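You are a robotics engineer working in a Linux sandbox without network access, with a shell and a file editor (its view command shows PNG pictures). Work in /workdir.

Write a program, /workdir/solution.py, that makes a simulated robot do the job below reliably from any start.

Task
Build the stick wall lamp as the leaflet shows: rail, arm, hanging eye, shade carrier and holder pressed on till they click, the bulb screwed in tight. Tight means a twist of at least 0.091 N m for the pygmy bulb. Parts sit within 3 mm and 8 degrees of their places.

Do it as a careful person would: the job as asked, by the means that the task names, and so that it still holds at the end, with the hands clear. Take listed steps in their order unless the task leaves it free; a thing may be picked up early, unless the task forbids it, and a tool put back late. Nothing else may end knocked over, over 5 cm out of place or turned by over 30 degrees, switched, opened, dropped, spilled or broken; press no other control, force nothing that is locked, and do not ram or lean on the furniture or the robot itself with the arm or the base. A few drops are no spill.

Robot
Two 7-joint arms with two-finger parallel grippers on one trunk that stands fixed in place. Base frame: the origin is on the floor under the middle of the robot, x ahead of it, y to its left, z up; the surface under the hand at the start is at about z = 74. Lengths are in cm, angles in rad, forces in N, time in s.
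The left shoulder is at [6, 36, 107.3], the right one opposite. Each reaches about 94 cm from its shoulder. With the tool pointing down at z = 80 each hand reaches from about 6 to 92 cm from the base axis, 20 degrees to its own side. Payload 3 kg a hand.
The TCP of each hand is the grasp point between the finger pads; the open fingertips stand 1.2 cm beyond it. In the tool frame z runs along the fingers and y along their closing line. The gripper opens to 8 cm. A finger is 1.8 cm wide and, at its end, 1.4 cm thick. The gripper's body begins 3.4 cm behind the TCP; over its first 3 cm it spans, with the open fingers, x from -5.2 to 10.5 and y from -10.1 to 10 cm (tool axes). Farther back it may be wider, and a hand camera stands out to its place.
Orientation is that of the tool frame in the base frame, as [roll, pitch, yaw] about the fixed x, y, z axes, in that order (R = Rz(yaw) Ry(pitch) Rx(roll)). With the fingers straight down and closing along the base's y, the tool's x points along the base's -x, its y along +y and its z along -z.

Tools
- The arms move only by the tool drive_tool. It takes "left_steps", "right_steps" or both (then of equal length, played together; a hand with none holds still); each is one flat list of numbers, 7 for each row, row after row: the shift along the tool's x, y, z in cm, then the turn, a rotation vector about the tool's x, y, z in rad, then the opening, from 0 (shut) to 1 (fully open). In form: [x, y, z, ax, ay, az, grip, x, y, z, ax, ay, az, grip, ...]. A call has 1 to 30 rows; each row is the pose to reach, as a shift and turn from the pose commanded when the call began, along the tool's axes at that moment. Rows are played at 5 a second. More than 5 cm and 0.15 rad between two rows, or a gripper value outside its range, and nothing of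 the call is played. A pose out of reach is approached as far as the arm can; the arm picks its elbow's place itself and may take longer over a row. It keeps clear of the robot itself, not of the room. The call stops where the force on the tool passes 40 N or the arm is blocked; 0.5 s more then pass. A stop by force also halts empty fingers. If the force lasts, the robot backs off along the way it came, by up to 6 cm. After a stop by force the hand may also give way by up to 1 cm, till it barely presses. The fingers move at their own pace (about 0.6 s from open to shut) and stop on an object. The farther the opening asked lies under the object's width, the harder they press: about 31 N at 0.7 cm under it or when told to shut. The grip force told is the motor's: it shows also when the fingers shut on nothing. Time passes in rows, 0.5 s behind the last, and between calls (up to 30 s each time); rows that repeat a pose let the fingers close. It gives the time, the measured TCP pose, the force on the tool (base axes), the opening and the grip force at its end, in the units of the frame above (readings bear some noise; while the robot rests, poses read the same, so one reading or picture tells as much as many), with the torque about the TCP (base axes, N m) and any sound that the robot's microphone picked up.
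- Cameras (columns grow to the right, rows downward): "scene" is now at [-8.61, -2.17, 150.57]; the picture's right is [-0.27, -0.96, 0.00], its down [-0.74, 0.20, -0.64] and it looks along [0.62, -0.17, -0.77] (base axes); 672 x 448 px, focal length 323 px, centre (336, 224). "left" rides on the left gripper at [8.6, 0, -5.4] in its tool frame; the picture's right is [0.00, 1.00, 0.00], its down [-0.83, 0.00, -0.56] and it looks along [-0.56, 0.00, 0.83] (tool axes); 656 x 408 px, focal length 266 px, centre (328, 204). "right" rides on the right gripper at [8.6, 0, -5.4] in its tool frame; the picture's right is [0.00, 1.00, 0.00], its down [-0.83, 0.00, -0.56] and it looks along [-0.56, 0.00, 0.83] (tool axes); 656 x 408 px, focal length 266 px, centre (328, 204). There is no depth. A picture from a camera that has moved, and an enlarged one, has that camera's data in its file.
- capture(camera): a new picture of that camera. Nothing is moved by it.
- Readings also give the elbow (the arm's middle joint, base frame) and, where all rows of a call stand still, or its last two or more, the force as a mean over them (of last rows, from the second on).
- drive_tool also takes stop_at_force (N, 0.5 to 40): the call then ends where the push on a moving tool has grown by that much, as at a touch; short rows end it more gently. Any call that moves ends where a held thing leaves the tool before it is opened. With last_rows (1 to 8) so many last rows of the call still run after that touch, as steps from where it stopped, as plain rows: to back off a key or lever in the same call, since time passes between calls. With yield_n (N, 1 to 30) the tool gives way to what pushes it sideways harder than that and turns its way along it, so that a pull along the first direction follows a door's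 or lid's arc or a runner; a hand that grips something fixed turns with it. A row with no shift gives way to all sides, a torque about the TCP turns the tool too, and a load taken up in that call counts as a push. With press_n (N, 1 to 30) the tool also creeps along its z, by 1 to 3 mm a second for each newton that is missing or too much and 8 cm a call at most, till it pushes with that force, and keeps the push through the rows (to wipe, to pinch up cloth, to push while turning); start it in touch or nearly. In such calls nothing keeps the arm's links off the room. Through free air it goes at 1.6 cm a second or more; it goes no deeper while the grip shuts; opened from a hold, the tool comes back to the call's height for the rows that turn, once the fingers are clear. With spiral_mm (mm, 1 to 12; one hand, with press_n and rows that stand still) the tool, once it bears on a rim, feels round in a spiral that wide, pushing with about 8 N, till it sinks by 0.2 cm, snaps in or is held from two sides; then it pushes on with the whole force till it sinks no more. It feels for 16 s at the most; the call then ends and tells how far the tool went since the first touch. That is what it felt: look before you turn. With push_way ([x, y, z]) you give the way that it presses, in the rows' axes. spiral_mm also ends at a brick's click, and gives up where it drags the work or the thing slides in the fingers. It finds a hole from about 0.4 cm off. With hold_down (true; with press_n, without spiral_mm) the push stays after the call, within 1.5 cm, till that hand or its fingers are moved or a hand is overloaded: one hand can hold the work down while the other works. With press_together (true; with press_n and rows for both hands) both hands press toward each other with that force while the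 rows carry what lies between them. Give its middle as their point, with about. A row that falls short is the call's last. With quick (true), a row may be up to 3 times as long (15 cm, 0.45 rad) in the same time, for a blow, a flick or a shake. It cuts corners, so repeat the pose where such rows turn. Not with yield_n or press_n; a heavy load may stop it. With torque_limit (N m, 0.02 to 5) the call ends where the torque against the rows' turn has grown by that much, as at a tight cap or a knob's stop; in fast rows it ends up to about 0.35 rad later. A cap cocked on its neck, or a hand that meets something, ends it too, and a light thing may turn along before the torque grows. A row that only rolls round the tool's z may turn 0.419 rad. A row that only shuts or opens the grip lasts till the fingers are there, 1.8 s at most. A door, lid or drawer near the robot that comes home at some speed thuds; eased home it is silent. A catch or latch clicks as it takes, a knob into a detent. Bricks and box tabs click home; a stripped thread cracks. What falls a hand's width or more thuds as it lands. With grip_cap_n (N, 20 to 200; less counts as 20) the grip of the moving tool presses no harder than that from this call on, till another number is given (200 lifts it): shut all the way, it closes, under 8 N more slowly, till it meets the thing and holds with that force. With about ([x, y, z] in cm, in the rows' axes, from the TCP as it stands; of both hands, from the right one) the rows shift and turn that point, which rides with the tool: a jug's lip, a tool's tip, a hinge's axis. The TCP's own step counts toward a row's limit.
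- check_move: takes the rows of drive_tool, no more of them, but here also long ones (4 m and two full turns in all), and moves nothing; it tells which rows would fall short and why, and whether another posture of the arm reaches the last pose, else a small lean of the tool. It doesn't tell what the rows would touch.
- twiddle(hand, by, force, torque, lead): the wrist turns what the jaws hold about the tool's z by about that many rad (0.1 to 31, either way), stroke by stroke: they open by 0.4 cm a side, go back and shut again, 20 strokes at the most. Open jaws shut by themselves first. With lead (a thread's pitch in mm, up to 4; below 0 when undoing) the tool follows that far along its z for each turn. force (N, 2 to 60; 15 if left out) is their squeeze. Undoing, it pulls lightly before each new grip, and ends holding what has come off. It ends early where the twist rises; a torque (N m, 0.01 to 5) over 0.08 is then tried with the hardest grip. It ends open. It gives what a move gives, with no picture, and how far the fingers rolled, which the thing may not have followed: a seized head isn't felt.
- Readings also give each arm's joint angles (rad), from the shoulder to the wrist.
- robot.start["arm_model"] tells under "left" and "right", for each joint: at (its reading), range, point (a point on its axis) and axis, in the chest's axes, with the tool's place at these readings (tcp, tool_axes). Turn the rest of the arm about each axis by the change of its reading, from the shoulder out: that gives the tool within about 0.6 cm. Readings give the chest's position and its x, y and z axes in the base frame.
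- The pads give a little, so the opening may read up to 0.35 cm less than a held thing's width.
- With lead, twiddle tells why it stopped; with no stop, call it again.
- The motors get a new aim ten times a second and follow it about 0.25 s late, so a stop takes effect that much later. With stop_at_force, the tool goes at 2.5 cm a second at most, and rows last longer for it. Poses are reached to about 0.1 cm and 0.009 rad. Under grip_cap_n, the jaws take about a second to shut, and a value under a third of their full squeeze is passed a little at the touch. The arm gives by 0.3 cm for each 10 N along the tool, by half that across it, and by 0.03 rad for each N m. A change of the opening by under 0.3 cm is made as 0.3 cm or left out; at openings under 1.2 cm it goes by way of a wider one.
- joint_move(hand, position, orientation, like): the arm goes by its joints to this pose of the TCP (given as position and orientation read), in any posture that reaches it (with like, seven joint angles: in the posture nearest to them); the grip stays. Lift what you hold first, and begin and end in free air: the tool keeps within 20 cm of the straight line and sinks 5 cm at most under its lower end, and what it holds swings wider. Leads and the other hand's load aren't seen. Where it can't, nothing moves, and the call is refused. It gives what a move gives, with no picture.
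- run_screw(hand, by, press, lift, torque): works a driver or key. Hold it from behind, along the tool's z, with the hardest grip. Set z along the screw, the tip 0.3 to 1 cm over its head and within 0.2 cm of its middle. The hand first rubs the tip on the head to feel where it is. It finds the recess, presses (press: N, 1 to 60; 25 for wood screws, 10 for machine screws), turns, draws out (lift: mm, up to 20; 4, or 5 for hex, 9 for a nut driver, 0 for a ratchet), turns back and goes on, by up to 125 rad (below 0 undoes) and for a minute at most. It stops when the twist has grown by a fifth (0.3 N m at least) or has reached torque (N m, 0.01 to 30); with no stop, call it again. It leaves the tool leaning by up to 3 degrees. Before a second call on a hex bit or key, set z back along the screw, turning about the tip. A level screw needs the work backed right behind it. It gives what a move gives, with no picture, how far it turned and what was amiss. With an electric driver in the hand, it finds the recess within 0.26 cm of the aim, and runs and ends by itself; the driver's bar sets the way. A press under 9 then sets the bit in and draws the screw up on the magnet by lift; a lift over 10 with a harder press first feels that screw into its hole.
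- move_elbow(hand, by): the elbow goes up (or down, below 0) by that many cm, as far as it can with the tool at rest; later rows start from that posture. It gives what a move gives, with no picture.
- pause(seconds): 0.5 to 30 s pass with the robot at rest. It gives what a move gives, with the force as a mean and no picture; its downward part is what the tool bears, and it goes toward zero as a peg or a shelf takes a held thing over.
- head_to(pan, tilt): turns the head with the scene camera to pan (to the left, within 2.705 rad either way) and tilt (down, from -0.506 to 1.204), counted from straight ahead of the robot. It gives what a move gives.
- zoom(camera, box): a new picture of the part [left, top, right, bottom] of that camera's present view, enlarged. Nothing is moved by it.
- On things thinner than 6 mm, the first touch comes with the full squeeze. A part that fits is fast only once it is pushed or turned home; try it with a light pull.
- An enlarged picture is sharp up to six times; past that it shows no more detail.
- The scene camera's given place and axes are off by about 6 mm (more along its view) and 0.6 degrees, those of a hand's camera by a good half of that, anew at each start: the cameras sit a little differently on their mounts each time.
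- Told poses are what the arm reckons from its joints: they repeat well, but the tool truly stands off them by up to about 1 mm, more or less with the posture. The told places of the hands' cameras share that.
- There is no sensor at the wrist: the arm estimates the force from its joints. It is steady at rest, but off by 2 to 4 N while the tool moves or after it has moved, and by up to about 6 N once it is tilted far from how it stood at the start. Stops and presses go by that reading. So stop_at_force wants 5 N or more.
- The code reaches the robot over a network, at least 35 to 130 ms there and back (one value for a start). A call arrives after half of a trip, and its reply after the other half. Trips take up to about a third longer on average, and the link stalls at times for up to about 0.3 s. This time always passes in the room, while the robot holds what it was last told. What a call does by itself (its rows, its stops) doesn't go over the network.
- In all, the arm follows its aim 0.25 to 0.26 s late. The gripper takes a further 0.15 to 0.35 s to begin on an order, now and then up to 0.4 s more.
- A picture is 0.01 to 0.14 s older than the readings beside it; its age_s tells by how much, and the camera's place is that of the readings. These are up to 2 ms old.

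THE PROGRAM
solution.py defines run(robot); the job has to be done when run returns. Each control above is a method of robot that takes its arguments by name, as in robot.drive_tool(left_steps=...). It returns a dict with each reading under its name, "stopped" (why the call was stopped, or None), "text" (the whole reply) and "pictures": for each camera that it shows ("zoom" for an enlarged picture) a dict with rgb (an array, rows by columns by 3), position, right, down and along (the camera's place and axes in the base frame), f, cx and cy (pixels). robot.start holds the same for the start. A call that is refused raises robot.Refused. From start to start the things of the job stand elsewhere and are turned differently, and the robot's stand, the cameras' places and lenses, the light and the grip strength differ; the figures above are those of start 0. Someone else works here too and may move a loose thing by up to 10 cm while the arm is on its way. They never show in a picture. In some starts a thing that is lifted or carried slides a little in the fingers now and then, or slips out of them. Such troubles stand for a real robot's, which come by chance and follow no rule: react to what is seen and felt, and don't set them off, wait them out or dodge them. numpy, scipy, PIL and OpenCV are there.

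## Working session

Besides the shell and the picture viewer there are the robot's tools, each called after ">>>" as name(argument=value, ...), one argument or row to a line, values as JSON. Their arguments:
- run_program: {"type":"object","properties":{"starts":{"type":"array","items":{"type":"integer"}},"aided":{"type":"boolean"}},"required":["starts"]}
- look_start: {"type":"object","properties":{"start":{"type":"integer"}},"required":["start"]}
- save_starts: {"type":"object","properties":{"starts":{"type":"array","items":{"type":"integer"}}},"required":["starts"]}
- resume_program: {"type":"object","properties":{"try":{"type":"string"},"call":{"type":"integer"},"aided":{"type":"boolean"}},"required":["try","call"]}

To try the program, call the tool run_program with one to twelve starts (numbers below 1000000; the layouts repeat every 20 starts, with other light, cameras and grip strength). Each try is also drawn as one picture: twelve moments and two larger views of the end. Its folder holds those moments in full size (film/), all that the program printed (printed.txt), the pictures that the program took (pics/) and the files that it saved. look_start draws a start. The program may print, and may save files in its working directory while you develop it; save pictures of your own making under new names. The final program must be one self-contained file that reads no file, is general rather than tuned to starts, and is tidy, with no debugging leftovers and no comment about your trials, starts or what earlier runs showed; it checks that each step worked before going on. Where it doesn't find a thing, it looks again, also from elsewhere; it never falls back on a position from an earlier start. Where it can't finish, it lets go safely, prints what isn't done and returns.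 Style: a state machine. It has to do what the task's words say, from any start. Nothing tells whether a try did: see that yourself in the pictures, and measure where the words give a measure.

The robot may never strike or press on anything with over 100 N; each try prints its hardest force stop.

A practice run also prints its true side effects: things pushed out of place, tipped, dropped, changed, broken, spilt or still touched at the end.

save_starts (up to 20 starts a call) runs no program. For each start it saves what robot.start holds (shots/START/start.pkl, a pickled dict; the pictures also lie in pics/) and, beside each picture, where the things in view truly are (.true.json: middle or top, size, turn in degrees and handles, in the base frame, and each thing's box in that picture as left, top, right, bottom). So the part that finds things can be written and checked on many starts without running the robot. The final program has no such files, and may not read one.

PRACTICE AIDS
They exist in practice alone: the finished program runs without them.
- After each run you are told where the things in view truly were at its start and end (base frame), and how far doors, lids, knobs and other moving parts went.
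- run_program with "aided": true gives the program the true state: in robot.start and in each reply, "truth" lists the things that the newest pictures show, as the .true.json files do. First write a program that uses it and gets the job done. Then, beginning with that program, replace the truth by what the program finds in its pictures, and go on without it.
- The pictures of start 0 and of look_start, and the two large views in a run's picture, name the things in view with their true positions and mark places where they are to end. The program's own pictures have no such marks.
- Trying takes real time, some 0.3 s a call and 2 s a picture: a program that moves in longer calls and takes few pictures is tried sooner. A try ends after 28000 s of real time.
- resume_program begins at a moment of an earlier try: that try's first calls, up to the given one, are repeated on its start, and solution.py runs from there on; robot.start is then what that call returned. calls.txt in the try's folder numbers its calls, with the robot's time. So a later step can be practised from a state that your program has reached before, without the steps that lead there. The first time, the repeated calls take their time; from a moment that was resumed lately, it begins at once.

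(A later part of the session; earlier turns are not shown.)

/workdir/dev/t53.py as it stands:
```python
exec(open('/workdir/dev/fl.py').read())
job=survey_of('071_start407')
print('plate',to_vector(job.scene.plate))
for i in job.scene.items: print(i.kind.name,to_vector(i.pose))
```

>>> run_program(
  starts=[407,410,411,412,413,414,415,416,417,418,419,427],
)

```text
start 407: the program ran to its end; ended at 635 s after 396 calls; force stops 0; side effects: none; picture: runs/072_start407/film.png
truly, at the start (base frame, cm): slatted back plate middle [46.6, -2.1, 76.6], turned -90.0 degrees; triangle brace middle [45.1, 16.4, 79.1], turned -90.0 degrees; triangle brace middle [52.1, 16.4, 79.1], turned -90.0 degrees; drum shade middle [50.0, -31.6, 81.6], turned -90.0 degrees; notched rail middle [36.1, 18.5, 77.2], turned -90.0 degrees; forked arm middle [50.6, 26.9, 81.8], turned -90.0 degrees; hanging eye middle [40.1, 29.2, 76.5], turned -90.0 degrees; shade carrier middle [37.0, -21.0, 77.2], turned -90.0 degrees; ribbed bulb holder middle [49.0, -21.1, 78.1], turned -90.0 degrees; pygmy bulb middle [37.0, -31.5, 79.1], turned -90.0 degrees; green craft board middle [44.6, -2.1, 76.1], turned -90.0 degrees; stick wall lamp leaflet middle [78.0, 7.4, 87.3], turned -89.0 degrees
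truly, at the end (base frame, cm): slatted back plate middle [46.7, -2.1, 76.6], turned -91.0 degrees; triangle brace middle [45.6, 3.9, 79.7], turned -90.0 degrees; triangle brace middle [48.0, 3.9, 79.7], turned -91.0 degrees; drum shade middle [46.8, 1.9, 94.5], turned -90.0 degrees; notched rail middle [46.8, -0.8, 77.0], turned -91.0 degrees; forked arm middle [46.8, 1.9, 82.5], turned -90.0 degrees; hanging eye middle [46.8, 8.9, 77.1], turned -91.0 degrees; shade carrier middle [46.8, 1.9, 88.5], turned -90.0 degrees; ribbed bulb holder middle [46.8, 1.9, 91.1], turned -90.0 degrees
The lamp is built.

start 410: the program ran to its end; ended at 1069 s after 601 calls; force stops 0; side effects: none; picture: runs/072_start410/film.png
truly, at the start (base frame, cm): slatted back plate middle [51.4, 3.0, 76.6], turned -90.0 degrees; triangle brace middle [49.9, 21.5, 79.1], turned -90.0 degrees; triangle brace middle [56.9, 21.5, 79.1], turned -90.0 degrees; drum shade middle [54.9, -26.5, 81.6], turned -90.0 degrees; notched rail middle [40.9, 23.5, 77.2], turned -90.0 degrees; forked arm middle [55.4, 32.0, 81.8], turned -90.0 degrees; hanging eye middle [44.9, 34.2, 76.5], turned -90.0 degrees; shade carrier middle [41.9, -16.0, 77.2], turned -90.0 degrees; ribbed bulb holder middle [53.9, -16.0, 78.1], turned -90.0 degrees; pygmy bulb middle [41.9, -26.5, 79.1], turned -90.0 degrees; green craft board middle [49.4, 3.0, 76.1], turned -90.0 degrees
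truly, at the end (base frame, cm): slatted back plate middle [51.4, 3.1, 76.6], turned -93.0 degrees; triangle brace middle [50.5, 9.1, 79.7], turned -93.0 degrees; triangle brace middle [52.9, 9.0, 79.7], turned -93.0 degrees; drum shade middle [51.6, 7.1, 94.5], turned -92.0 degrees; notched rail middle [51.5, 4.4, 77.0], turned -93.0 degrees; forked arm middle [51.6, 7.1, 82.5], turned -93.0 degrees; hanging eye middle [51.9, 14.1, 77.1], turned -93.0 degrees; shade carrier middle [51.6, 7.1, 88.5], turned 178.0 degrees; ribbed bulb holder middle [51.6, 7.1, 91.1], turned -92.0 degrees; green craft board middle [49.4, 3.0, 76.1], turned -90.0 degrees
Setback: the brace slipped out of the left hand
Setback: the shade carrier slipped out of the right hand
The lamp is built.

start 411: the program ran to its end; ended at 710 s after 426 calls; force stops 0; side effects: none; picture: runs/072_start411/film.png
truly, at the start (base frame, cm): slatted back plate middle [47.1, 0.2, 76.6], turned -93.0 degrees; triangle brace middle [46.4, 18.7, 79.1], turned -93.0 degrees; triangle brace middle [53.4, 18.4, 79.1], turned -93.0 degrees; drum shade middle [49.3, -29.5, 81.6], turned -93.0 degrees; notched rail middle [37.5, 21.1, 77.2], turned -93.0 degrees; forked arm middle [52.4, 29.0, 81.8], turned -93.0 degrees; hanging eye middle [42.0, 31.7, 76.5], turned -93.0 degrees; shade carrier middle [36.8, -18.4, 77.2], turned -93.0 degrees; ribbed bulb holder middle [48.8, -18.9, 78.1], turned -93.0 degrees; pygmy bulb middle [36.3, -28.9, 79.1], turned -93.0 degrees; green craft board middle [45.1, 0.3, 76.1], turned -93.0 degrees; stick wall lamp leaflet middle [79.2, 6.8, 87.3], turned -97.0 degrees
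truly, at the end (base frame, cm): slatted back plate middle [47.4, 0.2, 76.6], turned -92.0 degrees; triangle brace middle [46.4, 6.2, 79.7], turned -92.0 degrees; triangle brace middle [48.8, 6.1, 79.7], turned -92.0 degrees; drum shade middle [47.5, 4.1, 94.5], turned -93.0 degrees; notched rail middle [47.4, 1.5, 77.0], turned -92.0 degrees; forked arm middle [47.5, 4.2, 82.5], turned -92.0 degrees; hanging eye middle [47.8, 11.2, 77.1], turned -92.0 degrees; shade carrier middle [47.5, 4.2, 88.5], turned -92.0 degrees; ribbed bulb holder middle [47.5, 4.2, 91.1], turned -93.0 degrees
The lamp is built.

start 412: the program ran to its end; ended at 638 s after 399 calls; force stops 0; side effects: none; picture: runs/072_start412/film.png
truly, at the start (base frame, cm): slatted back plate middle [53.1, -11.3, 76.6], turned -93.0 degrees; triangle brace middle [52.6, 7.2, 79.1], turned -93.0 degrees; triangle brace middle [59.5, 6.8, 79.1], turned -93.0 degrees; drum shade middle [55.0, -41.0, 81.6], turned -93.0 degrees; notched rail middle [43.7, 9.7, 77.2], turned -93.0 degrees; forked arm middle [58.6, 17.4, 81.8], turned -93.0 degrees; hanging eye middle [48.2, 20.2, 76.5], turned -93.0 degrees; shade carrier middle [42.6, -29.8, 77.2], turned -93.0 degrees; ribbed bulb holder middle [54.5, -30.4, 78.1], turned -93.0 degrees; pygmy bulb middle [42.0, -40.3, 79.1], turned -93.0 degrees; green craft board middle [51.1, -11.2, 76.1], turned -93.0 degrees; stick wall lamp leaflet middle [82.1, -12.6, 87.3], turned -98.0 degrees
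truly, at the end (base frame, cm): slatted back plate middle [53.2, -11.4, 76.6], turned -93.0 degrees; triangle brace middle [52.3, -5.3, 79.7], turned -93.0 degrees; triangle brace middle [54.8, -5.6, 79.7], turned -94.0 degrees; drum shade middle [53.4, -7.3, 94.5], turned -93.0 degrees; notched rail middle [53.3, -10.1, 77.0], turned -93.0 degrees; forked arm middle [53.4, -7.4, 82.5], turned -93.0 degrees; hanging eye middle [53.8, -0.4, 77.1], turned -94.0 degrees; shade carrier middle [53.4, -7.4, 88.5], turned -93.0 degrees; ribbed bulb holder middle [53.4, -7.4, 91.1], turned -94.0 degrees; pygmy bulb middle [53.4, -7.4, 94.3], turned 130.0 degrees; green craft board middle [51.1, -11.2, 76.1], turned -93.0 degrees
The lamp is built.

start 413: the simulator could not run this start; take another

start 414: the program ran to its end; ended at 670 s after 411 calls; force stops 0; side effects: none; picture: runs/072_start414/film.png
truly, at the start (base frame, cm): slatted back plate middle [46.8, -11.4, 76.6], turned -93.0 degrees; triangle brace middle [46.2, 7.1, 79.1], turned -93.0 degrees; triangle brace middle [53.2, 6.8, 79.1], turned -93.0 degrees; drum shade middle [48.9, -41.1, 81.6], turned -93.0 degrees; notched rail middle [37.3, 9.5, 77.2], turned -93.0 degrees; forked arm middle [52.1, 17.3, 81.8], turned -93.0 degrees; hanging eye middle [41.8, 20.1, 76.5], turned -93.0 degrees; shade carrier middle [36.4, -30.0, 77.2], turned -93.0 degrees; ribbed bulb holder middle [48.4, -30.5, 78.1], turned -93.0 degrees; pygmy bulb middle [36.0, -40.5, 79.1], turned -93.0 degrees; stick wall lamp leaflet middle [74.5, -15.1, 87.3], turned -85.0 degrees; green craft board middle [44.8, -11.3, 76.1], turned -93.0 degrees
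truly, at the end (base frame, cm): slatted back plate middle [46.7, -11.3, 76.6], turned -94.0 degrees; triangle brace middle [46.0, -5.2, 79.7], turned -94.0 degrees; triangle brace middle [48.3, -5.4, 79.7], turned -94.0 degrees; drum shade middle [47.0, -7.3, 94.5], turned -94.0 degrees; notched rail middle [46.8, -10.0, 77.0], turned -94.0 degrees; forked arm middle [47.0, -7.3, 82.5], turned -94.0 degrees; hanging eye middle [47.5, -0.3, 77.1], turned -94.0 degrees; shade carrier middle [47.0, -7.3, 88.5], turned -93.0 degrees; ribbed bulb holder middle [47.0, -7.3, 91.1], turned -93.0 degrees; stick wall lamp leaflet middle [74.5, -15.1, 87.3], turned -85.0 degrees; green craft board middle [44.8, -11.3, 76.1], turned -93.0 degrees
The lamp is built.

start 415: the program ran to its end; ended at 636 s after 396 calls; force stops 0; side effects: none; picture: runs/072_start415/film.png
truly, at the start (base frame, cm): slatted back plate middle [57.4, -4.1, 76.6], turned -93.0 degrees; triangle brace middle [56.8, 14.5, 79.1], turned -93.0 degrees; triangle brace middle [63.8, 14.1, 79.1], turned -93.0 degrees; drum shade middle [59.4, -33.7, 81.6], turned -93.0 degrees; notched rail middle [47.9, 16.9, 77.2], turned -93.0 degrees; forked arm middle [62.8, 24.7, 81.8], turned -93.0 degrees; hanging eye middle [52.5, 27.4, 76.5], turned -93.0 degrees; shade carrier middle [47.0, -22.6, 77.2], turned -93.0 degrees; ribbed bulb holder middle [59.0, -23.2, 78.1], turned -93.0 degrees; pygmy bulb middle [46.5, -33.1, 79.1], turned -93.0 degrees; green craft board middle [55.4, -4.0, 76.1], turned -93.0 degrees; stick wall lamp leaflet middle [86.3, -11.0, 87.3], turned -87.0 degrees
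truly, at the end (base frame, cm): slatted back plate middle [57.6, -4.1, 76.6], turned -92.0 degrees; triangle brace middle [56.6, 2.0, 79.7], turned -93.0 degrees; triangle brace middle [59.0, 1.9, 79.7], turned -92.0 degrees; drum shade middle [57.7, -0.1, 94.5], turned -93.0 degrees; notched rail middle [57.6, -2.8, 77.0], turned -92.0 degrees; forked arm middle [57.7, -0.1, 82.5], turned -92.0 degrees; hanging eye middle [58.0, 6.9, 77.1], turned -93.0 degrees; shade carrier middle [57.7, -0.1, 88.5], turned -93.0 degrees; ribbed bulb holder middle [57.7, -0.1, 91.1], turned -93.0 degrees; green craft board middle [55.4, -4.0, 76.1], turned -93.0 degrees
The lamp is built.

start 416: the program ran to its end; ended at 664 s after 415 calls; force stops 0; side effects: none; picture: runs/072_start416/film.png
truly, at the start (base frame, cm): slatted back plate middle [46.4, -12.3, 76.6], turned -90.0 degrees; triangle brace middle [44.8, 6.2, 79.1], turned -90.0 degrees; triangle brace middle [51.8, 6.3, 79.1], turned -90.0 degrees; drum shade middle [49.9, -41.7, 81.6], turned -90.0 degrees; notched rail middle [35.8, 8.2, 77.2], turned -90.0 degrees; forked arm middle [50.3, 16.8, 81.8], turned -90.0 degrees; hanging eye middle [39.8, 19.0, 76.5], turned -90.0 degrees; shade carrier middle [36.9, -31.3, 77.2], turned -90.0 degrees; ribbed bulb holder middle [48.9, -31.3, 78.1], turned -90.0 degrees; pygmy bulb middle [36.9, -41.8, 79.1], turned -90.0 degrees; stick wall lamp leaflet middle [76.6, -22.1, 87.3], turned -106.0 degrees; green craft board middle [44.4, -12.3, 76.1], turned -90.0 degrees
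truly, at the end (base frame, cm): slatted back plate middle [46.3, -12.2, 76.6], turned -91.0 degrees; triangle brace middle [45.2, -6.2, 79.7], turned -91.0 degrees; triangle brace middle [47.6, -6.2, 79.7], turned -91.0 degrees; drum shade middle [46.3, -8.3, 94.5], turned -91.0 degrees; notched rail middle [46.3, -10.9, 77.0], turned -91.0 degrees; forked arm middle [46.4, -8.2, 82.5], turned -91.0 degrees; hanging eye middle [46.5, -1.2, 77.1], turned -91.0 degrees; shade carrier middle [46.4, -8.2, 88.5], turned -90.0 degrees; ribbed bulb holder middle [46.3, -8.2, 91.1], turned -90.0 degrees; pygmy bulb middle [46.3, -8.2, 94.3], turned 133.0 degrees; stick wall lamp leaflet middle [76.6, -22.1, 87.3], turned -106.0 degrees; green craft board middle [44.4, -12.3, 76.1], turned -90.0 degrees
The lamp is built.

start 417: the simulator could not run this start; take another

start 418: the simulator could not run this start; take another

start 419: the program ran to its end; ended at 621 s after 398 calls; force stops 0; side effects: none; picture: runs/072_start419/film.png
truly, at the start (base frame, cm): slatted back plate middle [56.4, -7.0, 76.6], turned -90.0 degrees; triangle brace middle [54.9, 11.5, 79.1], turned -90.0 degrees; triangle brace middle [61.9, 11.5, 79.1], turned -90.0 degrees; drum shade middle [59.9, -36.5, 81.6], turned -90.0 degrees; notched rail middle [45.9, 13.5, 77.2], turned -90.0 degrees; forked arm middle [60.4, 22.0, 81.8], turned -90.0 degrees; hanging eye middle [49.9, 24.2, 76.5], turned -90.0 degrees; shade carrier middle [46.9, -26.0, 77.2], turned -90.0 degrees; ribbed bulb holder middle [58.9, -26.0, 78.1], turned -90.0 degrees; pygmy bulb middle [46.9, -36.5, 79.1], turned -90.0 degrees; green craft board middle [54.4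, -7.0, 76.1], turned -90.0 degrees; stick wall lamp leaflet middle [84.8, -7.4, 87.3], turned -91.0 degrees
truly, at the end (base frame, cm): slatted back plate middle [56.5, -7.0, 76.6], turned -91.0 degrees; triangle brace middle [55.4, -0.9, 79.7], turned -92.0 degrees; triangle brace middle [57.8, -1.0, 79.7], turned -91.0 degrees; drum shade middle [56.5, -3.0, 94.5], turned -91.0 degrees; notched rail middle [56.5, -5.7, 77.0], turned -91.0 degrees; forked arm middle [56.6, -3.0, 82.5], turned -91.0 degrees; hanging eye middle [56.7, 4.0, 77.1], turned -91.0 degrees; shade carrier middle [56.6, -3.0, 88.5], turned -91.0 degrees; ribbed bulb holder middle [56.5, -3.0, 91.1], turned -91.0 degrees; green craft board middle [54.4, -7.0, 76.1], turned -90.0 degrees
The lamp is built.

start 427: the program ran to its end; ended at 694 s after 422 calls; force stops 0; side effects: none; picture: runs/072_start427/film.png
truly, at the start (base frame, cm): slatted back plate middle [46.6, -2.1, 76.6], turned -90.0 degrees; triangle brace middle [45.1, 16.4, 79.1], turned -90.0 degrees; triangle brace middle [52.1, 16.4, 79.1], turned -90.0 degrees; drum shade middle [50.0, -31.6, 81.6], turned -90.0 degrees; notched rail middle [36.1, 18.5, 77.2], turned -90.0 degrees; forked arm middle [50.6, 26.9, 81.8], turned -90.0 degrees; hanging eye middle [40.1, 29.2, 76.5], turned -90.0 degrees; shade carrier middle [37.0, -21.0, 77.2], turned -90.0 degrees; ribbed bulb holder middle [49.0, -21.1, 78.1], turned -90.0 degrees; pygmy bulb middle [37.0, -31.5, 79.1], turned -90.0 degrees; green craft board middle [44.6, -2.1, 76.1], turned -90.0 degrees; stick wall lamp leaflet middle [78.0, 7.4, 87.3], turned -89.0 degrees
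truly, at the end (base frame, cm): slatted back plate middle [46.9, -1.9, 76.6], turned -90.0 degrees; triangle brace middle [45.7, 4.0, 79.7], turned -90.0 degrees; triangle brace middle [48.1, 4.0, 79.7], turned -90.0 degrees; drum shade middle [46.9, 2.2, 94.5], turned -91.0 degrees; notched rail middle [46.9, -0.6, 77.0], turned -90.0 degrees; forked arm middle [46.9, 2.1, 82.5], turned -90.0 degrees; hanging eye middle [46.9, 9.1, 77.1], turned -91.0 degrees; shade carrier middle [46.9, 2.1, 88.5], turned -91.0 degrees; ribbed bulb holder middle [46.9, 2.1, 91.1], turned -90.0 degrees
The lamp is built.
```

```bash
cd /workdir; ls -d runs/072_*; for s in 413 417 418; do ls runs/072_start$s 2>/dev/null; tail -3 runs/072_start$s/calls.txt runs/072_start$s/printed.txt 2>/dev/null; done; df -h /workdir /tmp | tail -2; du -sh runs; free -g | head -2
cat > dev/bulbs.py <<'E'
import sys,glob,os,cv2,numpy as np
ims=[]
for run in sorted(glob.glob('/workdir/runs/'+sys.argv[1]+'_*')):
    if not os.path.exists(run+'/calls.txt'): continue
    calls=[l.split() for l in open(run+'/calls.txt') if l[0].isdigit()]
    shots=[int(c[0]) for c in calls if c[-1] in('zoom','capture')]
    files=[p for p in sorted(glob.glob(run+'/pics/*.png'),key=lambda p:int(os.path.basename(p).split('_')[0])) if not os.path.basename(p).startswith('000')]
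    tw=[int(c[0]) for c in calls if c[-1]=='twiddle']
    if not tw: print(run,'no twiddle'); continue
    after=[p for c,p in zip(shots,files) if c>tw[-1]]
    print(os.path.basename(run),'twiddles',len(tw),len(files)==len(shots))
    i=cv2.resize(cv2.imread(after[2])[::-1,::-1],(480,300)); cv2.putText(i,run[-3:],(5,25),0,0.8,(0,255,255),2); ims.append(i)
while len(ims)%3: ims.append(np.zeros_like(ims[0]))
cv2.imwrite('/workdir/v/a.jpg',np.vstack([np.hstack(ims[k:k+3]) for k in range(0,len(ims),3)]))
E
python3 dev/bulbs.py 072
```

```text
runs/072_start407
runs/072_start410
runs/072_start411
runs/072_start412
runs/072_start413
runs/072_start414
runs/072_start415
runs/072_start416
runs/072_start417
runs/072_start418
runs/072_start419
runs/072_start427
pics
printed.txt
solution.py
pics
printed.txt
solution.py
pics
printed.txt
solution.py
/dev/vda        252G   14G   68G  17% /
/dev/vda        252G   14G   68G  17% /
12G	runs
               total        used        free      shared  buff/cache   available
Mem:               3           0           3           0           0           3
072_start407 twiddles 2 True
072_start410 twiddles 2 True
072_start411 twiddles 2 True
072_start412 twiddles 2 True
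072_start414 twiddles 2 True
072_start415 twiddles 2 True
072_start416 twiddles 2 True
072_start419 twiddles 2 True
072_start427 twiddles 2 True
```

View /workdir/v/a.jpg

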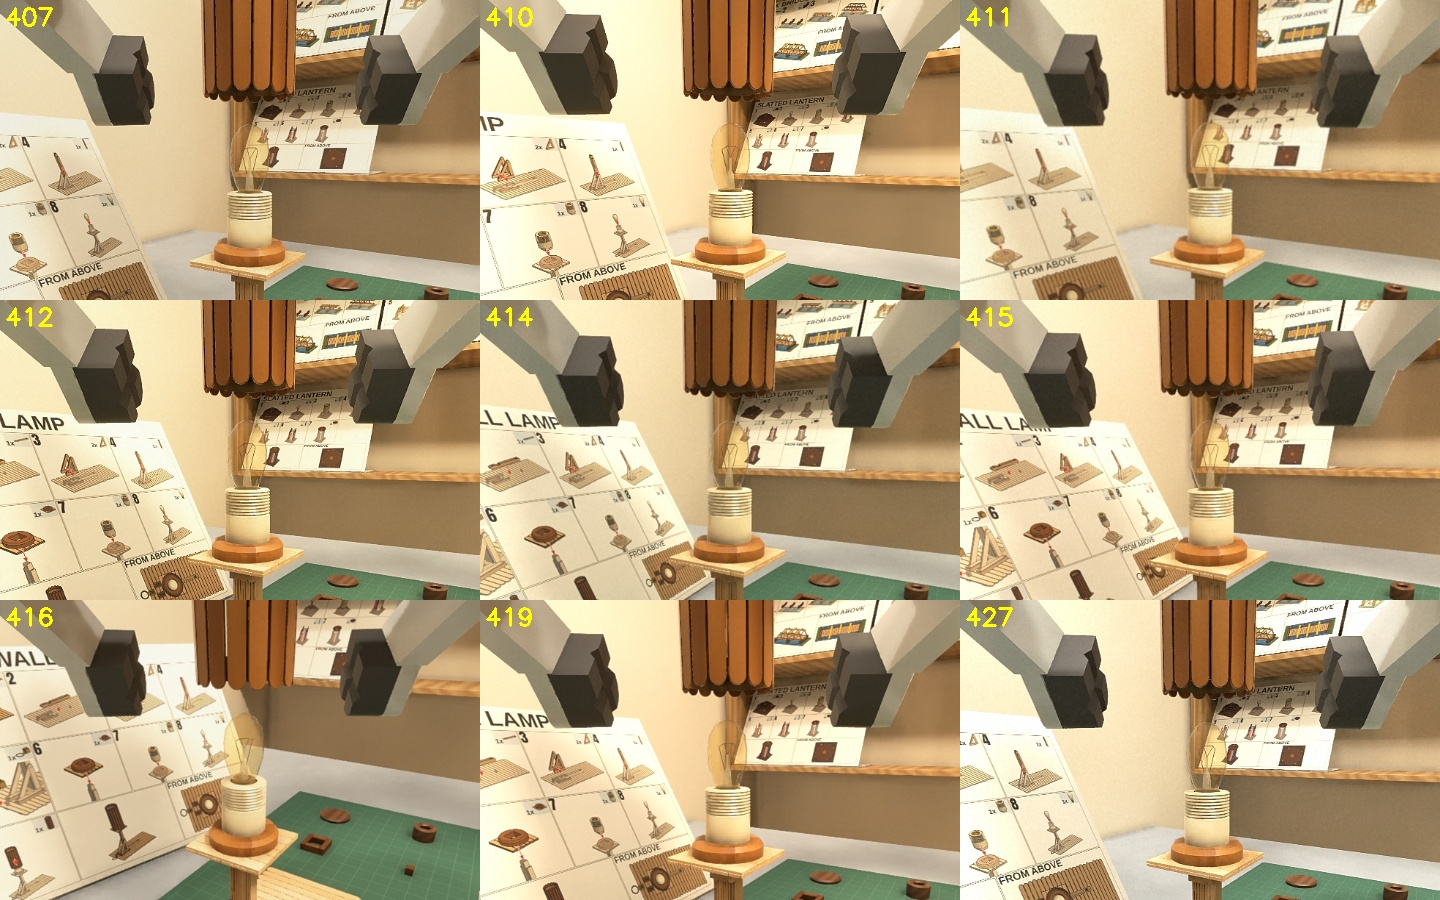

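```bash
cd /workdir; for s in 413 417 418; do echo $s $(ls runs/072_start$s/pics | grep -c png) $(ls -t --time-style=full-iso -l runs/072_start$s/pics | sed -n 2p | awk '{print $7,$9}'); ls runs/072_start$s/pics | grep png | sort -n | tail -4 | tr '\n' ' '; cat runs/072_start$s/printed.txt; echo; done; for s in 407 412 419; do echo $s $(ls runs/072_start$s/pics | grep -c png) $(ls -t --time-style=full-iso -l runs/072_start$s/pics | sed -n 2p | awk '{print $7,$9}'); done
```

```text
413 56 00:00:00.000000000 000_left.json
355_zoom.png 360_zoom.png 365_zoom.png 371_zoom.png Setback: the holder slipped out of the right hand

417 61 00:00:00.000000000 000_left.json
393_zoom.png 398_zoom.png 406_zoom.png 411_zoom.png 
418 53 00:00:00.000000000 000_left.json
342_zoom.png 349_zoom.png 350_zoom.png 365_zoom.png 
407 63 00:00:00.000000000 000_left.json
412 63 00:00:00.000000000 000_left.json
419 63 00:00:00.000000000 000_left.json
```

>>> run_program(
  starts=[433,437,438,420,421,422,423,424,425,426],
)

```text
start 433: the program ran to its end; ended at 621 s after 397 calls; force stops 0; side effects: none; picture: runs/073_start433/film.png
truly, at the start (base frame, cm): slatted back plate middle [47.1, -7.3, 76.6], turned -92.0 degrees; triangle brace middle [46.2, 11.3, 79.1], turned -92.0 degrees; triangle brace middle [53.2, 11.1, 79.1], turned -92.0 degrees; drum shade middle [49.6, -36.9, 81.6], turned -92.0 degrees; notched rail middle [37.3, 13.6, 77.2], turned -92.0 degrees; forked arm middle [52.0, 21.6, 81.8], turned -92.0 degrees; hanging eye middle [41.6, 24.2, 76.5], turned -92.0 degrees; shade carrier middle [37.0, -25.9, 77.2], turned -92.0 degrees; ribbed bulb holder middle [49.0, -26.3, 78.1], turned -92.0 degrees; pygmy bulb middle [36.6, -36.4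, 79.1], turned -92.0 degrees; green craft board middle [45.1, -7.2, 76.1], turned -92.0 degrees; stick wall lamp leaflet middle [75.1, -0.4, 87.3], turned -92.0 degrees
truly, at the end (base frame, cm): slatted back plate middle [47.2, -7.0, 76.6], turned -92.0 degrees; triangle brace middle [46.2, -1.0, 79.7], turned -93.0 degrees; triangle brace middle [48.6, -1.2, 79.7], turned -93.0 degrees; drum shade middle [47.3, -3.0, 94.5], turned -92.0 degrees; notched rail middle [47.2, -5.7, 77.0], turned -92.0 degrees; forked arm middle [47.3, -3.0, 82.5], turned -92.0 degrees; hanging eye middle [47.6, 4.0, 77.1], turned -92.0 degrees; shade carrier middle [47.3, -3.0, 88.5], turned -92.0 degrees; ribbed bulb holder middle [47.3, -3.0, 91.1], turned -92.0 degrees; green craft board middle [45.1, -7.2, 76.1], turned -92.0 degrees
The lamp is built.

start 437: the program ran to its end; ended at 1373 s after 943 calls; force stops 1, the hardest at 40 N; side effects: none; picture: runs/073_start437/film.png
truly, at the start (base frame, cm): slatted back plate middle [46.8, -3.2, 76.6], turned -91.0 degrees; triangle brace middle [45.7, 15.3, 79.1], turned -91.0 degrees; triangle brace middle [52.7, 15.2, 79.1], turned -91.0 degrees; drum shade middle [49.7, -32.8, 81.6], turned -91.0 degrees; notched rail middle [36.7, 17.5, 77.2], turned -91.0 degrees; forked arm middle [51.4, 25.7, 81.8], turned -91.0 degrees; hanging eye middle [40.9, 28.1, 76.5], turned -91.0 degrees; shade carrier middle [36.9, -22.0, 77.2], turned -91.0 degrees; ribbed bulb holder middle [48.9, -22.2, 78.1], turned -91.0 degrees; pygmy bulb middle [36.7, -32.5, 79.1], turned -91.0 degrees; green craft board middle [44.8, -3.2, 76.1], turned -91.0 degrees; stick wall lamp leaflet middle [77.7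, -3.4, 87.3], turned -88.0 degrees
truly, at the end (base frame, cm): slatted back plate middle [48.1, -4.7, 76.6], turned -92.0 degrees; triangle brace middle [47.1, 1.3, 79.7], turned -92.0 degrees; triangle brace middle [49.5, 1.2, 79.7], turned -93.0 degrees; drum shade middle [48.3, -0.7, 94.5], turned -92.0 degrees; notched rail middle [48.1, -3.4, 77.0], turned -92.0 degrees; forked arm middle [48.3, -0.7, 82.5], turned -92.0 degrees; hanging eye middle [48.5, 6.3, 77.1], turned -93.0 degrees; shade carrier middle [48.3, -0.7, 88.5], turned -91.0 degrees; ribbed bulb holder middle [48.3, -0.7, 91.1], turned -91.0 degrees; green craft board middle [44.8, -3.2, 76.1], turned -91.0 degrees
Setback: the rail does not go in
Setback: the rail does not go in
Setback: the rail does not go in
Setback: the brace does not sit in its place
The lamp is built.

start 438: the program ran to its end; ended at 620 s after 415 calls; force stops 0; side effects: none; picture: runs/073_start438/film.png
truly, at the start (base frame, cm): slatted back plate middle [46.6, -7.2, 76.6], turned -91.0 degrees; triangle brace middle [45.5, 11.3, 79.1], turned -91.0 degrees; triangle brace middle [52.5, 11.1, 79.1], turned -91.0 degrees; drum shade middle [49.4, -36.8, 81.6], turned -91.0 degrees; notched rail middle [36.5, 13.5, 77.2], turned -91.0 degrees; forked arm middle [51.2, 21.7, 81.8], turned -91.0 degrees; hanging eye middle [40.8, 24.1, 76.5], turned -91.0 degrees; shade carrier middle [36.6, -26.0, 77.2], turned -91.0 degrees; ribbed bulb holder middle [48.6, -26.3, 78.1], turned -91.0 degrees; pygmy bulb middle [36.4, -36.5, 79.1], turned -91.0 degrees; stick wall lamp leaflet middle [78.5, -2.8, 87.3], turned -95.0 degrees; green craft board middle [44.6, -7.2, 76.1],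 turned -91.0 degrees
truly, at the end (base frame, cm): slatted back plate middle [46.5, -7.1, 76.6], turned -92.0 degrees; triangle brace middle [45.5, -1.0, 79.7], turned -92.0 degrees; triangle brace middle [48.0, -1.1, 79.7], turned -92.0 degrees; drum shade middle [46.7, -3.1, 94.5], turned -91.0 degrees; notched rail middle [46.6, -5.8, 77.0], turned -92.0 degrees; forked arm middle [46.7, -3.1, 82.5], turned -92.0 degrees; hanging eye middle [46.9, 3.9, 77.1], turned -92.0 degrees; shade carrier middle [46.7, -3.1, 88.5], turned -91.0 degrees; ribbed bulb holder middle [46.7, -3.1, 91.1], turned -91.0 degrees; pygmy bulb middle [46.6, -3.1, 94.3], turned 133.0 degrees; green craft board middle [44.6, -7.2, 76.1], turned -91.0 degrees
The lamp is built.

start 420: the program ran to its end; ended at 650 s after 420 calls; force stops 0; side effects: none; picture: runs/073_start420/film.png
truly, at the start (base frame, cm): slatted back plate middle [52.9, -13.6, 76.6], turned -92.0 degrees; triangle brace middle [52.2, 5.0, 79.1], turned -92.0 degrees; triangle brace middle [59.1, 4.7, 79.1], turned -92.0 degrees; drum shade middle [55.1, -43.2, 81.6], turned -92.0 degrees; notched rail middle [43.2, 7.4, 77.2], turned -92.0 degrees; forked arm middle [58.1, 15.2, 81.8], turned -92.0 degrees; hanging eye middle [47.7, 17.9, 76.5], turned -92.0 degrees; shade carrier middle [42.6, -32.1, 77.2], turned -92.0 degrees; ribbed bulb holder middle [54.5, -32.7, 78.1], turned -92.0 degrees; pygmy bulb middle [42.1, -42.6, 79.1], turned -92.0 degrees; green craft board middle [50.9, -13.5, 76.1], turned -92.0 degrees; stick wall lamp leaflet middle [81.0, -12.3, 87.3], turned -89.0 degrees
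truly, at the end (base frame, cm): slatted back plate middle [52.8, -13.7, 76.6], turned -94.0 degrees; triangle brace middle [52.0, -7.5, 79.7], turned -94.0 degrees; triangle brace middle [54.4, -7.7, 79.7], turned -94.0 degrees; drum shade middle [53.1, -9.6, 94.5], turned -93.0 degrees; notched rail middle [52.9, -12.4, 77.0], turned -94.0 degrees; forked arm middle [53.1, -9.7, 82.5], turned -93.0 degrees; hanging eye middle [53.5, -2.6, 77.1], turned -94.0 degrees; shade carrier middle [53.1, -9.6, 88.5], turned -93.0 degrees; ribbed bulb holder middle [53.1, -9.6, 91.1], turned -93.0 degrees; pygmy bulb middle [53.1, -9.7, 94.3], turned 115.0 degrees; green craft board middle [50.9, -13.5, 76.1], turned -92.0 degrees; stick wall lamp leaflet middle [81.0, -12.3, 87.3], turned -89.0 degrees
The lamp is built.

start 421: the program ran to its end; ended at 623 s after 396 calls; force stops 0; side effects: none; picture: runs/073_start421/film.png
truly, at the start (base frame, cm): slatted back plate middle [51.9, -6.7, 76.6], turned -91.0 degrees; triangle brace middle [50.8, 11.8, 79.1], turned -91.0 degrees; triangle brace middle [57.8, 11.7, 79.1], turned -91.0 degrees; drum shade middle [54.8, -36.3, 81.6], turned -91.0 degrees; notched rail middle [41.8, 14.0, 77.2], turned -91.0 degrees; forked arm middle [56.5, 22.2, 81.8], turned -91.0 degrees; hanging eye middle [46.1, 24.6, 76.5], turned -91.0 degrees; shade carrier middle [42.0, -25.5, 77.2], turned -91.0 degrees; ribbed bulb holder middle [54.0, -25.8, 78.1], turned -91.0 degrees; pygmy bulb middle [41.8, -36.0, 79.1], turned -91.0 degrees; green craft board middle [49.9, -6.7, 76.1], turned -91.0 degrees; stick wall lamp leaflet middle [80.4, -11.6, 87.3], turned -99.0 degrees
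truly, at the end (base frame, cm): slatted back plate middle [51.9, -6.9, 76.6], turned -92.0 degrees; triangle brace middle [50.9, -0.9, 79.7], turned -93.0 degrees; triangle brace middle [53.3, -1.0, 79.7], turned -92.0 degrees; drum shade middle [52.1, -2.8, 94.5], turned -93.0 degrees; notched rail middle [52.0, -5.6, 77.0], turned -92.0 degrees; forked arm middle [52.1, -2.8, 82.5], turned -92.0 degrees; hanging eye middle [52.4, 4.2, 77.1], turned -92.0 degrees; shade carrier middle [52.1, -2.8, 88.5], turned -93.0 degrees; ribbed bulb holder middle [52.1, -2.9, 91.1], turned -93.0 degrees; pygmy bulb middle [52.0, -2.9, 94.3], turned 134.0 degrees; green craft board middle [49.9, -6.7, 76.1], turned -91.0 degrees; stick wall lamp leaflet middle [80.4, -11.6, 87.3], turned -99.0 degrees
The lamp is built.

start 422: the program ran to its end; ended at 642 s after 403 calls; force stops 0; side effects: none; picture: runs/073_start422/film.png
truly, at the start (base frame, cm): slatted back plate middle [61.8, -15.0, 76.6], turned -93.0 degrees; triangle brace middle [61.4, 3.5, 79.1], turned -93.0 degrees; triangle brace middle [68.4, 3.1, 79.1], turned -93.0 degrees; drum shade middle [63.5, -44.7, 81.6], turned -93.0 degrees; notched rail middle [52.5, 6.1, 77.2], turned -93.0 degrees; forked arm middle [67.5, 13.7, 81.8], turned -93.0 degrees; hanging eye middle [57.2, 16.5, 76.5], turned -93.0 degrees; shade carrier middle [51.1, -33.4, 77.2], turned -93.0 degrees; ribbed bulb holder middle [63.1, -34.1, 78.1], turned -93.0 degrees; pygmy bulb middle [50.5, -43.9, 79.1], turned -93.0 degrees; green craft board middle [59.8, -14.9, 76.1], turned -93.0 degrees
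truly, at the end (base frame, cm): slatted back plate middle [61.6, -15.1, 76.6], turned -94.0 degrees; triangle brace middle [60.8, -9.1, 79.7], turned -94.0 degrees; triangle brace middle [63.2, -9.2, 79.7], turned -94.0 degrees; drum shade middle [61.8, -11.0, 94.5], turned -94.0 degrees; notched rail middle [61.7, -13.8, 77.0], turned -94.0 degrees; forked arm middle [61.9, -11.1, 82.5], turned -94.0 degrees; hanging eye middle [62.4, -4.1, 77.1], turned -93.0 degrees; shade carrier middle [61.9, -11.1, 88.5], turned -93.0 degrees; ribbed bulb holder middle [61.9, -11.1, 91.1], turned -94.0 degrees; green craft board middle [59.8, -14.9, 76.1], turned -93.0 degrees
The lamp is built.

start 423: the program ran to its end; ended at 616 s after 400 calls; force stops 0; side effects: none; picture: runs/073_start423/film.png
truly, at the start (base frame, cm): slatted back plate middle [51.6, -8.2, 76.6], turned -94.0 degrees; triangle brace middle [51.4, 10.4, 79.1], turned -94.0 degrees; triangle brace middle [58.3, 9.9, 79.1], turned -94.0 degrees; drum shade middle [53.2, -37.9, 81.6], turned -94.0 degrees; notched rail middle [42.5, 12.9, 77.2], turned -94.0 degrees; forked arm middle [57.5, 20.5, 81.8], turned -94.0 degrees; hanging eye middle [47.2, 23.4, 76.5], turned -94.0 degrees; shade carrier middle [40.9, -26.5, 77.2], turned -94.0 degrees; ribbed bulb holder middle [52.9, -27.3, 78.1], turned -94.0 degrees; pygmy bulb middle [40.2, -37.0, 79.1], turned -94.0 degrees; green craft board middle [49.6, -8.1, 76.1], turned -94.0 degrees; stick wall lamp leaflet middle [82.9, -1.1, 87.3], turned -77.0 degrees
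truly, at the end (base frame, cm): slatted back plate middle [51.6, -8.2, 76.6], turned -94.0 degrees; triangle brace middle [50.8, -2.1, 79.7], turned -94.0 degrees; triangle brace middle [53.3, -2.3, 79.7], turned -94.0 degrees; drum shade middle [51.9, -4.2, 94.5], turned -94.0 degrees; notched rail middle [51.7, -6.9, 77.0], turned -94.0 degrees; forked arm middle [51.9, -4.2, 82.5], turned -94.0 degrees; hanging eye middle [52.4, 2.8, 77.1], turned -94.0 degrees; shade carrier middle [51.9, -4.2, 88.5], turned -94.0 degrees; ribbed bulb holder middle [51.9, -4.2, 91.1], turned -94.0 degrees; pygmy bulb middle [51.9, -4.2, 94.3], turned 115.0 degrees; green craft board middle [49.7, -8.1, 76.1], turned -94.0 degrees
The lamp is built.

start 424: the program ran to its end; ended at 603 s after 409 calls; force stops 0; side effects: none; picture: runs/073_start424/film.png
truly, at the start (base frame, cm): slatted back plate middle [56.2, -0.6, 76.6], turned -92.0 degrees; triangle brace middle [55.3, 18.0, 79.1], turned -92.0 degrees; triangle brace middle [62.3, 17.7, 79.1], turned -92.0 degrees; drum shade middle [58.7, -30.2, 81.6], turned -92.0 degrees; notched rail middle [46.4, 20.3, 77.2], turned -92.0 degrees; forked arm middle [61.1, 28.3, 81.8], turned -92.0 degrees; hanging eye middle [50.7, 30.9, 76.5], turned -92.0 degrees; shade carrier middle [46.0, -19.2, 77.2], turned -92.0 degrees; ribbed bulb holder middle [58.0, -19.6, 78.1], turned -92.0 degrees; pygmy bulb middle [45.7, -29.7, 79.1], turned -92.0 degrees; green craft board middle [54.2, -0.5, 76.1], turned -92.0 degrees; stick wall lamp leaflet middle [85.5, 3.2, 87.3], turned -84.0 degrees
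truly, at the end (base frame, cm): slatted back plate middle [55.9, -0.5, 76.6], turned -93.0 degrees; triangle brace middle [55.0, 5.6, 79.7], turned -93.0 degrees; triangle brace middle [57.4, 5.4, 79.7], turned -93.0 degrees; drum shade middle [56.1, 3.4, 94.5], turned -92.0 degrees; notched rail middle [56.0, 0.8, 77.0], turned -93.0 degrees; forked arm middle [56.1, 3.5, 82.5], turned -93.0 degrees; hanging eye middle [56.4, 10.5, 77.1], turned -93.0 degrees; shade carrier middle [56.1, 3.5, 88.5], turned -92.0 degrees; ribbed bulb holder middle [56.1, 3.5, 91.1], turned -93.0 degrees
The lamp is built.

start 425: the program ran to its end; ended at 600 s after 398 calls; force stops 0; side effects: none; picture: runs/073_start425/film.png
truly, at the start (base frame, cm): slatted back plate middle [56.9, -8.8, 76.6], turned -93.0 degrees; triangle brace middle [56.3, 9.7, 79.1], turned -93.0 degrees; triangle brace middle [63.3, 9.3, 79.1], turned -93.0 degrees; drum shade middle [58.8, -38.5, 81.6], turned -93.0 degrees; notched rail middle [47.5, 12.2, 77.2], turned -93.0 degrees; forked arm middle [62.4, 19.9, 81.8], turned -93.0 degrees; hanging eye middle [52.0, 22.7, 76.5], turned -93.0 degrees; shade carrier middle [46.4, -27.3, 77.2], turned -93.0 degrees; ribbed bulb holder middle [58.4, -27.9, 78.1], turned -93.0 degrees; pygmy bulb middle [45.8, -37.8, 79.1], turned -93.0 degrees; green craft board middle [54.9, -8.7, 76.1], turned -93.0 degrees
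truly, at the end (base frame, cm): slatted back plate middle [56.9, -8.6, 76.6], turned -94.0 degrees; triangle brace middle [56.2, -2.5, 79.7], turned -94.0 degrees; triangle brace middle [58.6, -2.7, 79.7], turned -94.0 degrees; drum shade middle [57.2, -4.6, 94.5], turned -94.0 degrees; notched rail middle [57.0, -7.3, 77.0], turned -94.0 degrees; forked arm middle [57.2, -4.6, 82.5], turned -94.0 degrees; hanging eye middle [57.7, 2.4, 77.1], turned -94.0 degrees; shade carrier middle [57.2, -4.6, 88.5], turned -94.0 degrees; ribbed bulb holder middle [57.2, -4.6, 91.1], turned -93.0 degrees; green craft board middle [54.9, -8.7, 76.1], turned -93.0 degrees
The lamp is built.

start 426: the program ran to its end; ended at 630 s after 423 calls; force stops 0; side effects: none; picture: runs/073_start426/film.png
truly, at the start (base frame, cm): slatted back plate middle [46.4, -12.6, 76.6], turned -91.0 degrees; triangle brace middle [45.1, 5.9, 79.1], turned -91.0 degrees; triangle brace middle [52.1, 5.8, 79.1], turned -91.0 degrees; drum shade middle [49.6, -42.1, 81.6], turned -91.0 degrees; notched rail middle [36.1, 8.0, 77.2], turned -91.0 degrees; forked arm middle [50.7, 16.4, 81.8], turned -91.0 degrees; hanging eye middle [40.2, 18.7, 76.5], turned -91.0 degrees; shade carrier middle [36.7, -31.5, 77.2], turned -91.0 degrees; ribbed bulb holder middle [48.7, -31.6, 78.1], turned -91.0 degrees; pygmy bulb middle [36.6, -42.0, 79.1], turned -91.0 degrees; green craft board middle [44.4, -12.6, 76.1], turned -91.0 degrees; stick wall lamp leaflet middle [73.3, -22.5, 87.3], turned -86.0 degrees
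truly, at the end (base frame, cm): slatted back plate middle [46.3, -12.4, 76.6], turned -91.0 degrees; triangle brace middle [45.3, -6.4, 79.7], turned -91.0 degrees; triangle brace middle [47.7, -6.5, 79.7], turned -91.0 degrees; drum shade middle [46.4, -8.4, 94.5], turned -91.0 degrees; notched rail middle [46.4, -11.1, 77.0], turned -91.0 degrees; forked arm middle [46.4, -8.4, 82.5], turned -91.0 degrees; hanging eye middle [46.5, -1.4, 77.1], turned -91.0 degrees; shade carrier middle [46.4, -8.4, 88.5], turned -92.0 degrees; ribbed bulb holder middle [46.4, -8.4, 91.1], turned -92.0 degrees; stick wall lamp leaflet middle [73.3, -22.5, 87.3], turned -86.0 degrees; green craft board middle [44.4, -12.6, 76.1], turned -91.0 degrees
The lamp is built.
```

```bash
cd /workdir; sed -i "s/^job=survey_of.*/job=survey_of(sys.argv[1])/" dev/t53.py; python3 dev/t53.py 073_start437 | grep -v "  standing"; python3 dev/t53.py 073_start437 | grep "  standing" | head -4; sed -n 44,135p runs/073_start437/calls.txt | awk '{printf "%s %s %s | ", $1,$2,$4} NR%8==0{print ""}'; python3 - <<'E'
import cv2,numpy as np,glob,os
fs=sorted(glob.glob('runs/073_start437/pics/*zoom.png'),key=lambda p:int(os.path.basename(p).split('_')[0]))[1:9]
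ims=[cv2.resize(cv2.imread(f)[::-1,::-1],(640,398)) for f in fs]
for f,i in zip(fs,ims): cv2.putText(i,os.path.basename(f)[:3],(5,25),0,0.8,(0,255,255),2)
cv2.imwrite('v/a.jpg',np.vstack([np.hstack(ims[k:k+2]) for k in range(0,8,2)]))
E
```

```text
calib left 4 [44.638 -3.083 75.846 -0.     0.003 -1.596] [ 0.036 -0.275  0.292 -0.001 -0.002 -0.003] 2.6329271598489496
calib right 4 [44.823 -3.095 75.977 -0.001  0.    -1.592] [ 0.279  0.253 -0.778  0.003  0.     0.001] 1.9449480955938074
plate [-0.008  1.993  0.026  0.     0.     0.   ]
brace [-18.495   0.489   0.029   0.      0.     -0.001]
shade carrier [18.997 -7.489  0.024  0.     0.    -1.568]
hanging eye [-30.004  -4.491   0.025   0.      0.      0.007]
holder [18.99   4.482  0.138  0.     0.     0.004]
bulb [29.505 -7.506  0.014  0.     0.     0.202]
brace [-18.493   7.488   0.034   0.      0.     -0.   ]
rail [-20.502  -8.524   0.822   0.      0.     -0.001]
arm [-28.998   5.994  -0.022  -0.     -0.     -3.14 ]
shade [29.508  5.485 -0.001  0.     0.    -0.817]
  standing 0.97 0.53/776 [-0.008  1.993  0.   ]
  standing 0.99 0.55/261 [-20.502  -8.524  -0.001]
  standing 0.97 0.71/225 [-18.495   0.489  -0.001]
  standing 0.84 0.71/215 [-18.493   7.488  -0.   ]
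44 51.5 capture | 45 81.6 check_move | 46 83.9 drive_tool | 47 85.5 drive_tool | 48 87.3 drive_tool | 49 87.4 check_move | 50 90.5 drive_tool | 51 93.9 drive_tool | 
52 94.0 check_move | 53 95.1 pause | 54 95.2 zoom | 55 96.3 drive_tool | 56 98.7 drive_tool | 57 100.2 drive_tool | 58 101.8 drive_tool | 59 102.0 check_move | 
60 102.1 check_move | 61 105.1 drive_tool | 62 106.6 drive_tool | 63 107.8 pause | 64 107.8 zoom | 65 107.9 zoom | 66 110.2 drive_tool | 67 111.7 drive_tool | 
68 113.0 drive_tool | 69 116.1 drive_tool | 70 117.3 drive_tool | 71 118.5 drive_tool | 72 119.6 drive_tool | 73 120.8 drive_tool | 74 122.1 drive_tool | 75 123.2 pause | 
76 123.3 zoom | 77 123.3 zoom | 78 126.4 drive_tool | 79 127.5 drive_tool | 80 128.7 pause | 81 128.7 zoom | 82 128.8 zoom | 83 130.7 drive_tool | 
84 132.0 drive_tool | 85 133.3 drive_tool | 86 136.2 drive_tool | 87 137.4 drive_tool | 88 138.6 drive_tool | 89 139.7 drive_tool | 90 140.9 pause | 91 140.9 zoom | 
92 141.0 zoom | 93 144.1 drive_tool | 94 145.4 drive_tool | 95 146.7 drive_tool | 96 150.3 drive_tool | 97 151.4 pause | 98 151.5 zoom | 99 151.5 zoom | 
100 153.6 drive_tool | 101 154.6 drive_tool | 102 156.0 drive_tool | 103 157.5 drive_tool | 104 158.7 drive_tool | 105 160.7 drive_tool | 106 161.8 drive_tool | 107 163.0 drive_tool | 
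108 164.2 drive_tool | 109 165.3 drive_tool | 110 166.5 drive_tool | 111 167.6 pause | 112 167.7 zoom | 113 167.8 zoom | 114 170.3 drive_tool | 115 171.3 drive_tool | 
116 172.5 pause | 117 172.5 zoom | 118 172.6 zoom | 119 175.6 drive_tool | 120 177.8 drive_tool | 121 179.8 drive_tool | 122 181.0 drive_tool | 123 182.1 drive_tool | 
124 183.3 drive_tool | 125 184.4 drive_tool | 126 185.6 drive_tool | 127 186.8 pause | 128 188.7 drive_tool | 129 188.8 capture | 130 188.9 check_move | 131 191.7 drive_tool | 
132 196.2 drive_tool | 133 196.3 check_move | 134 197.7 drive_tool | 135 201.4 drive_tool | 
```

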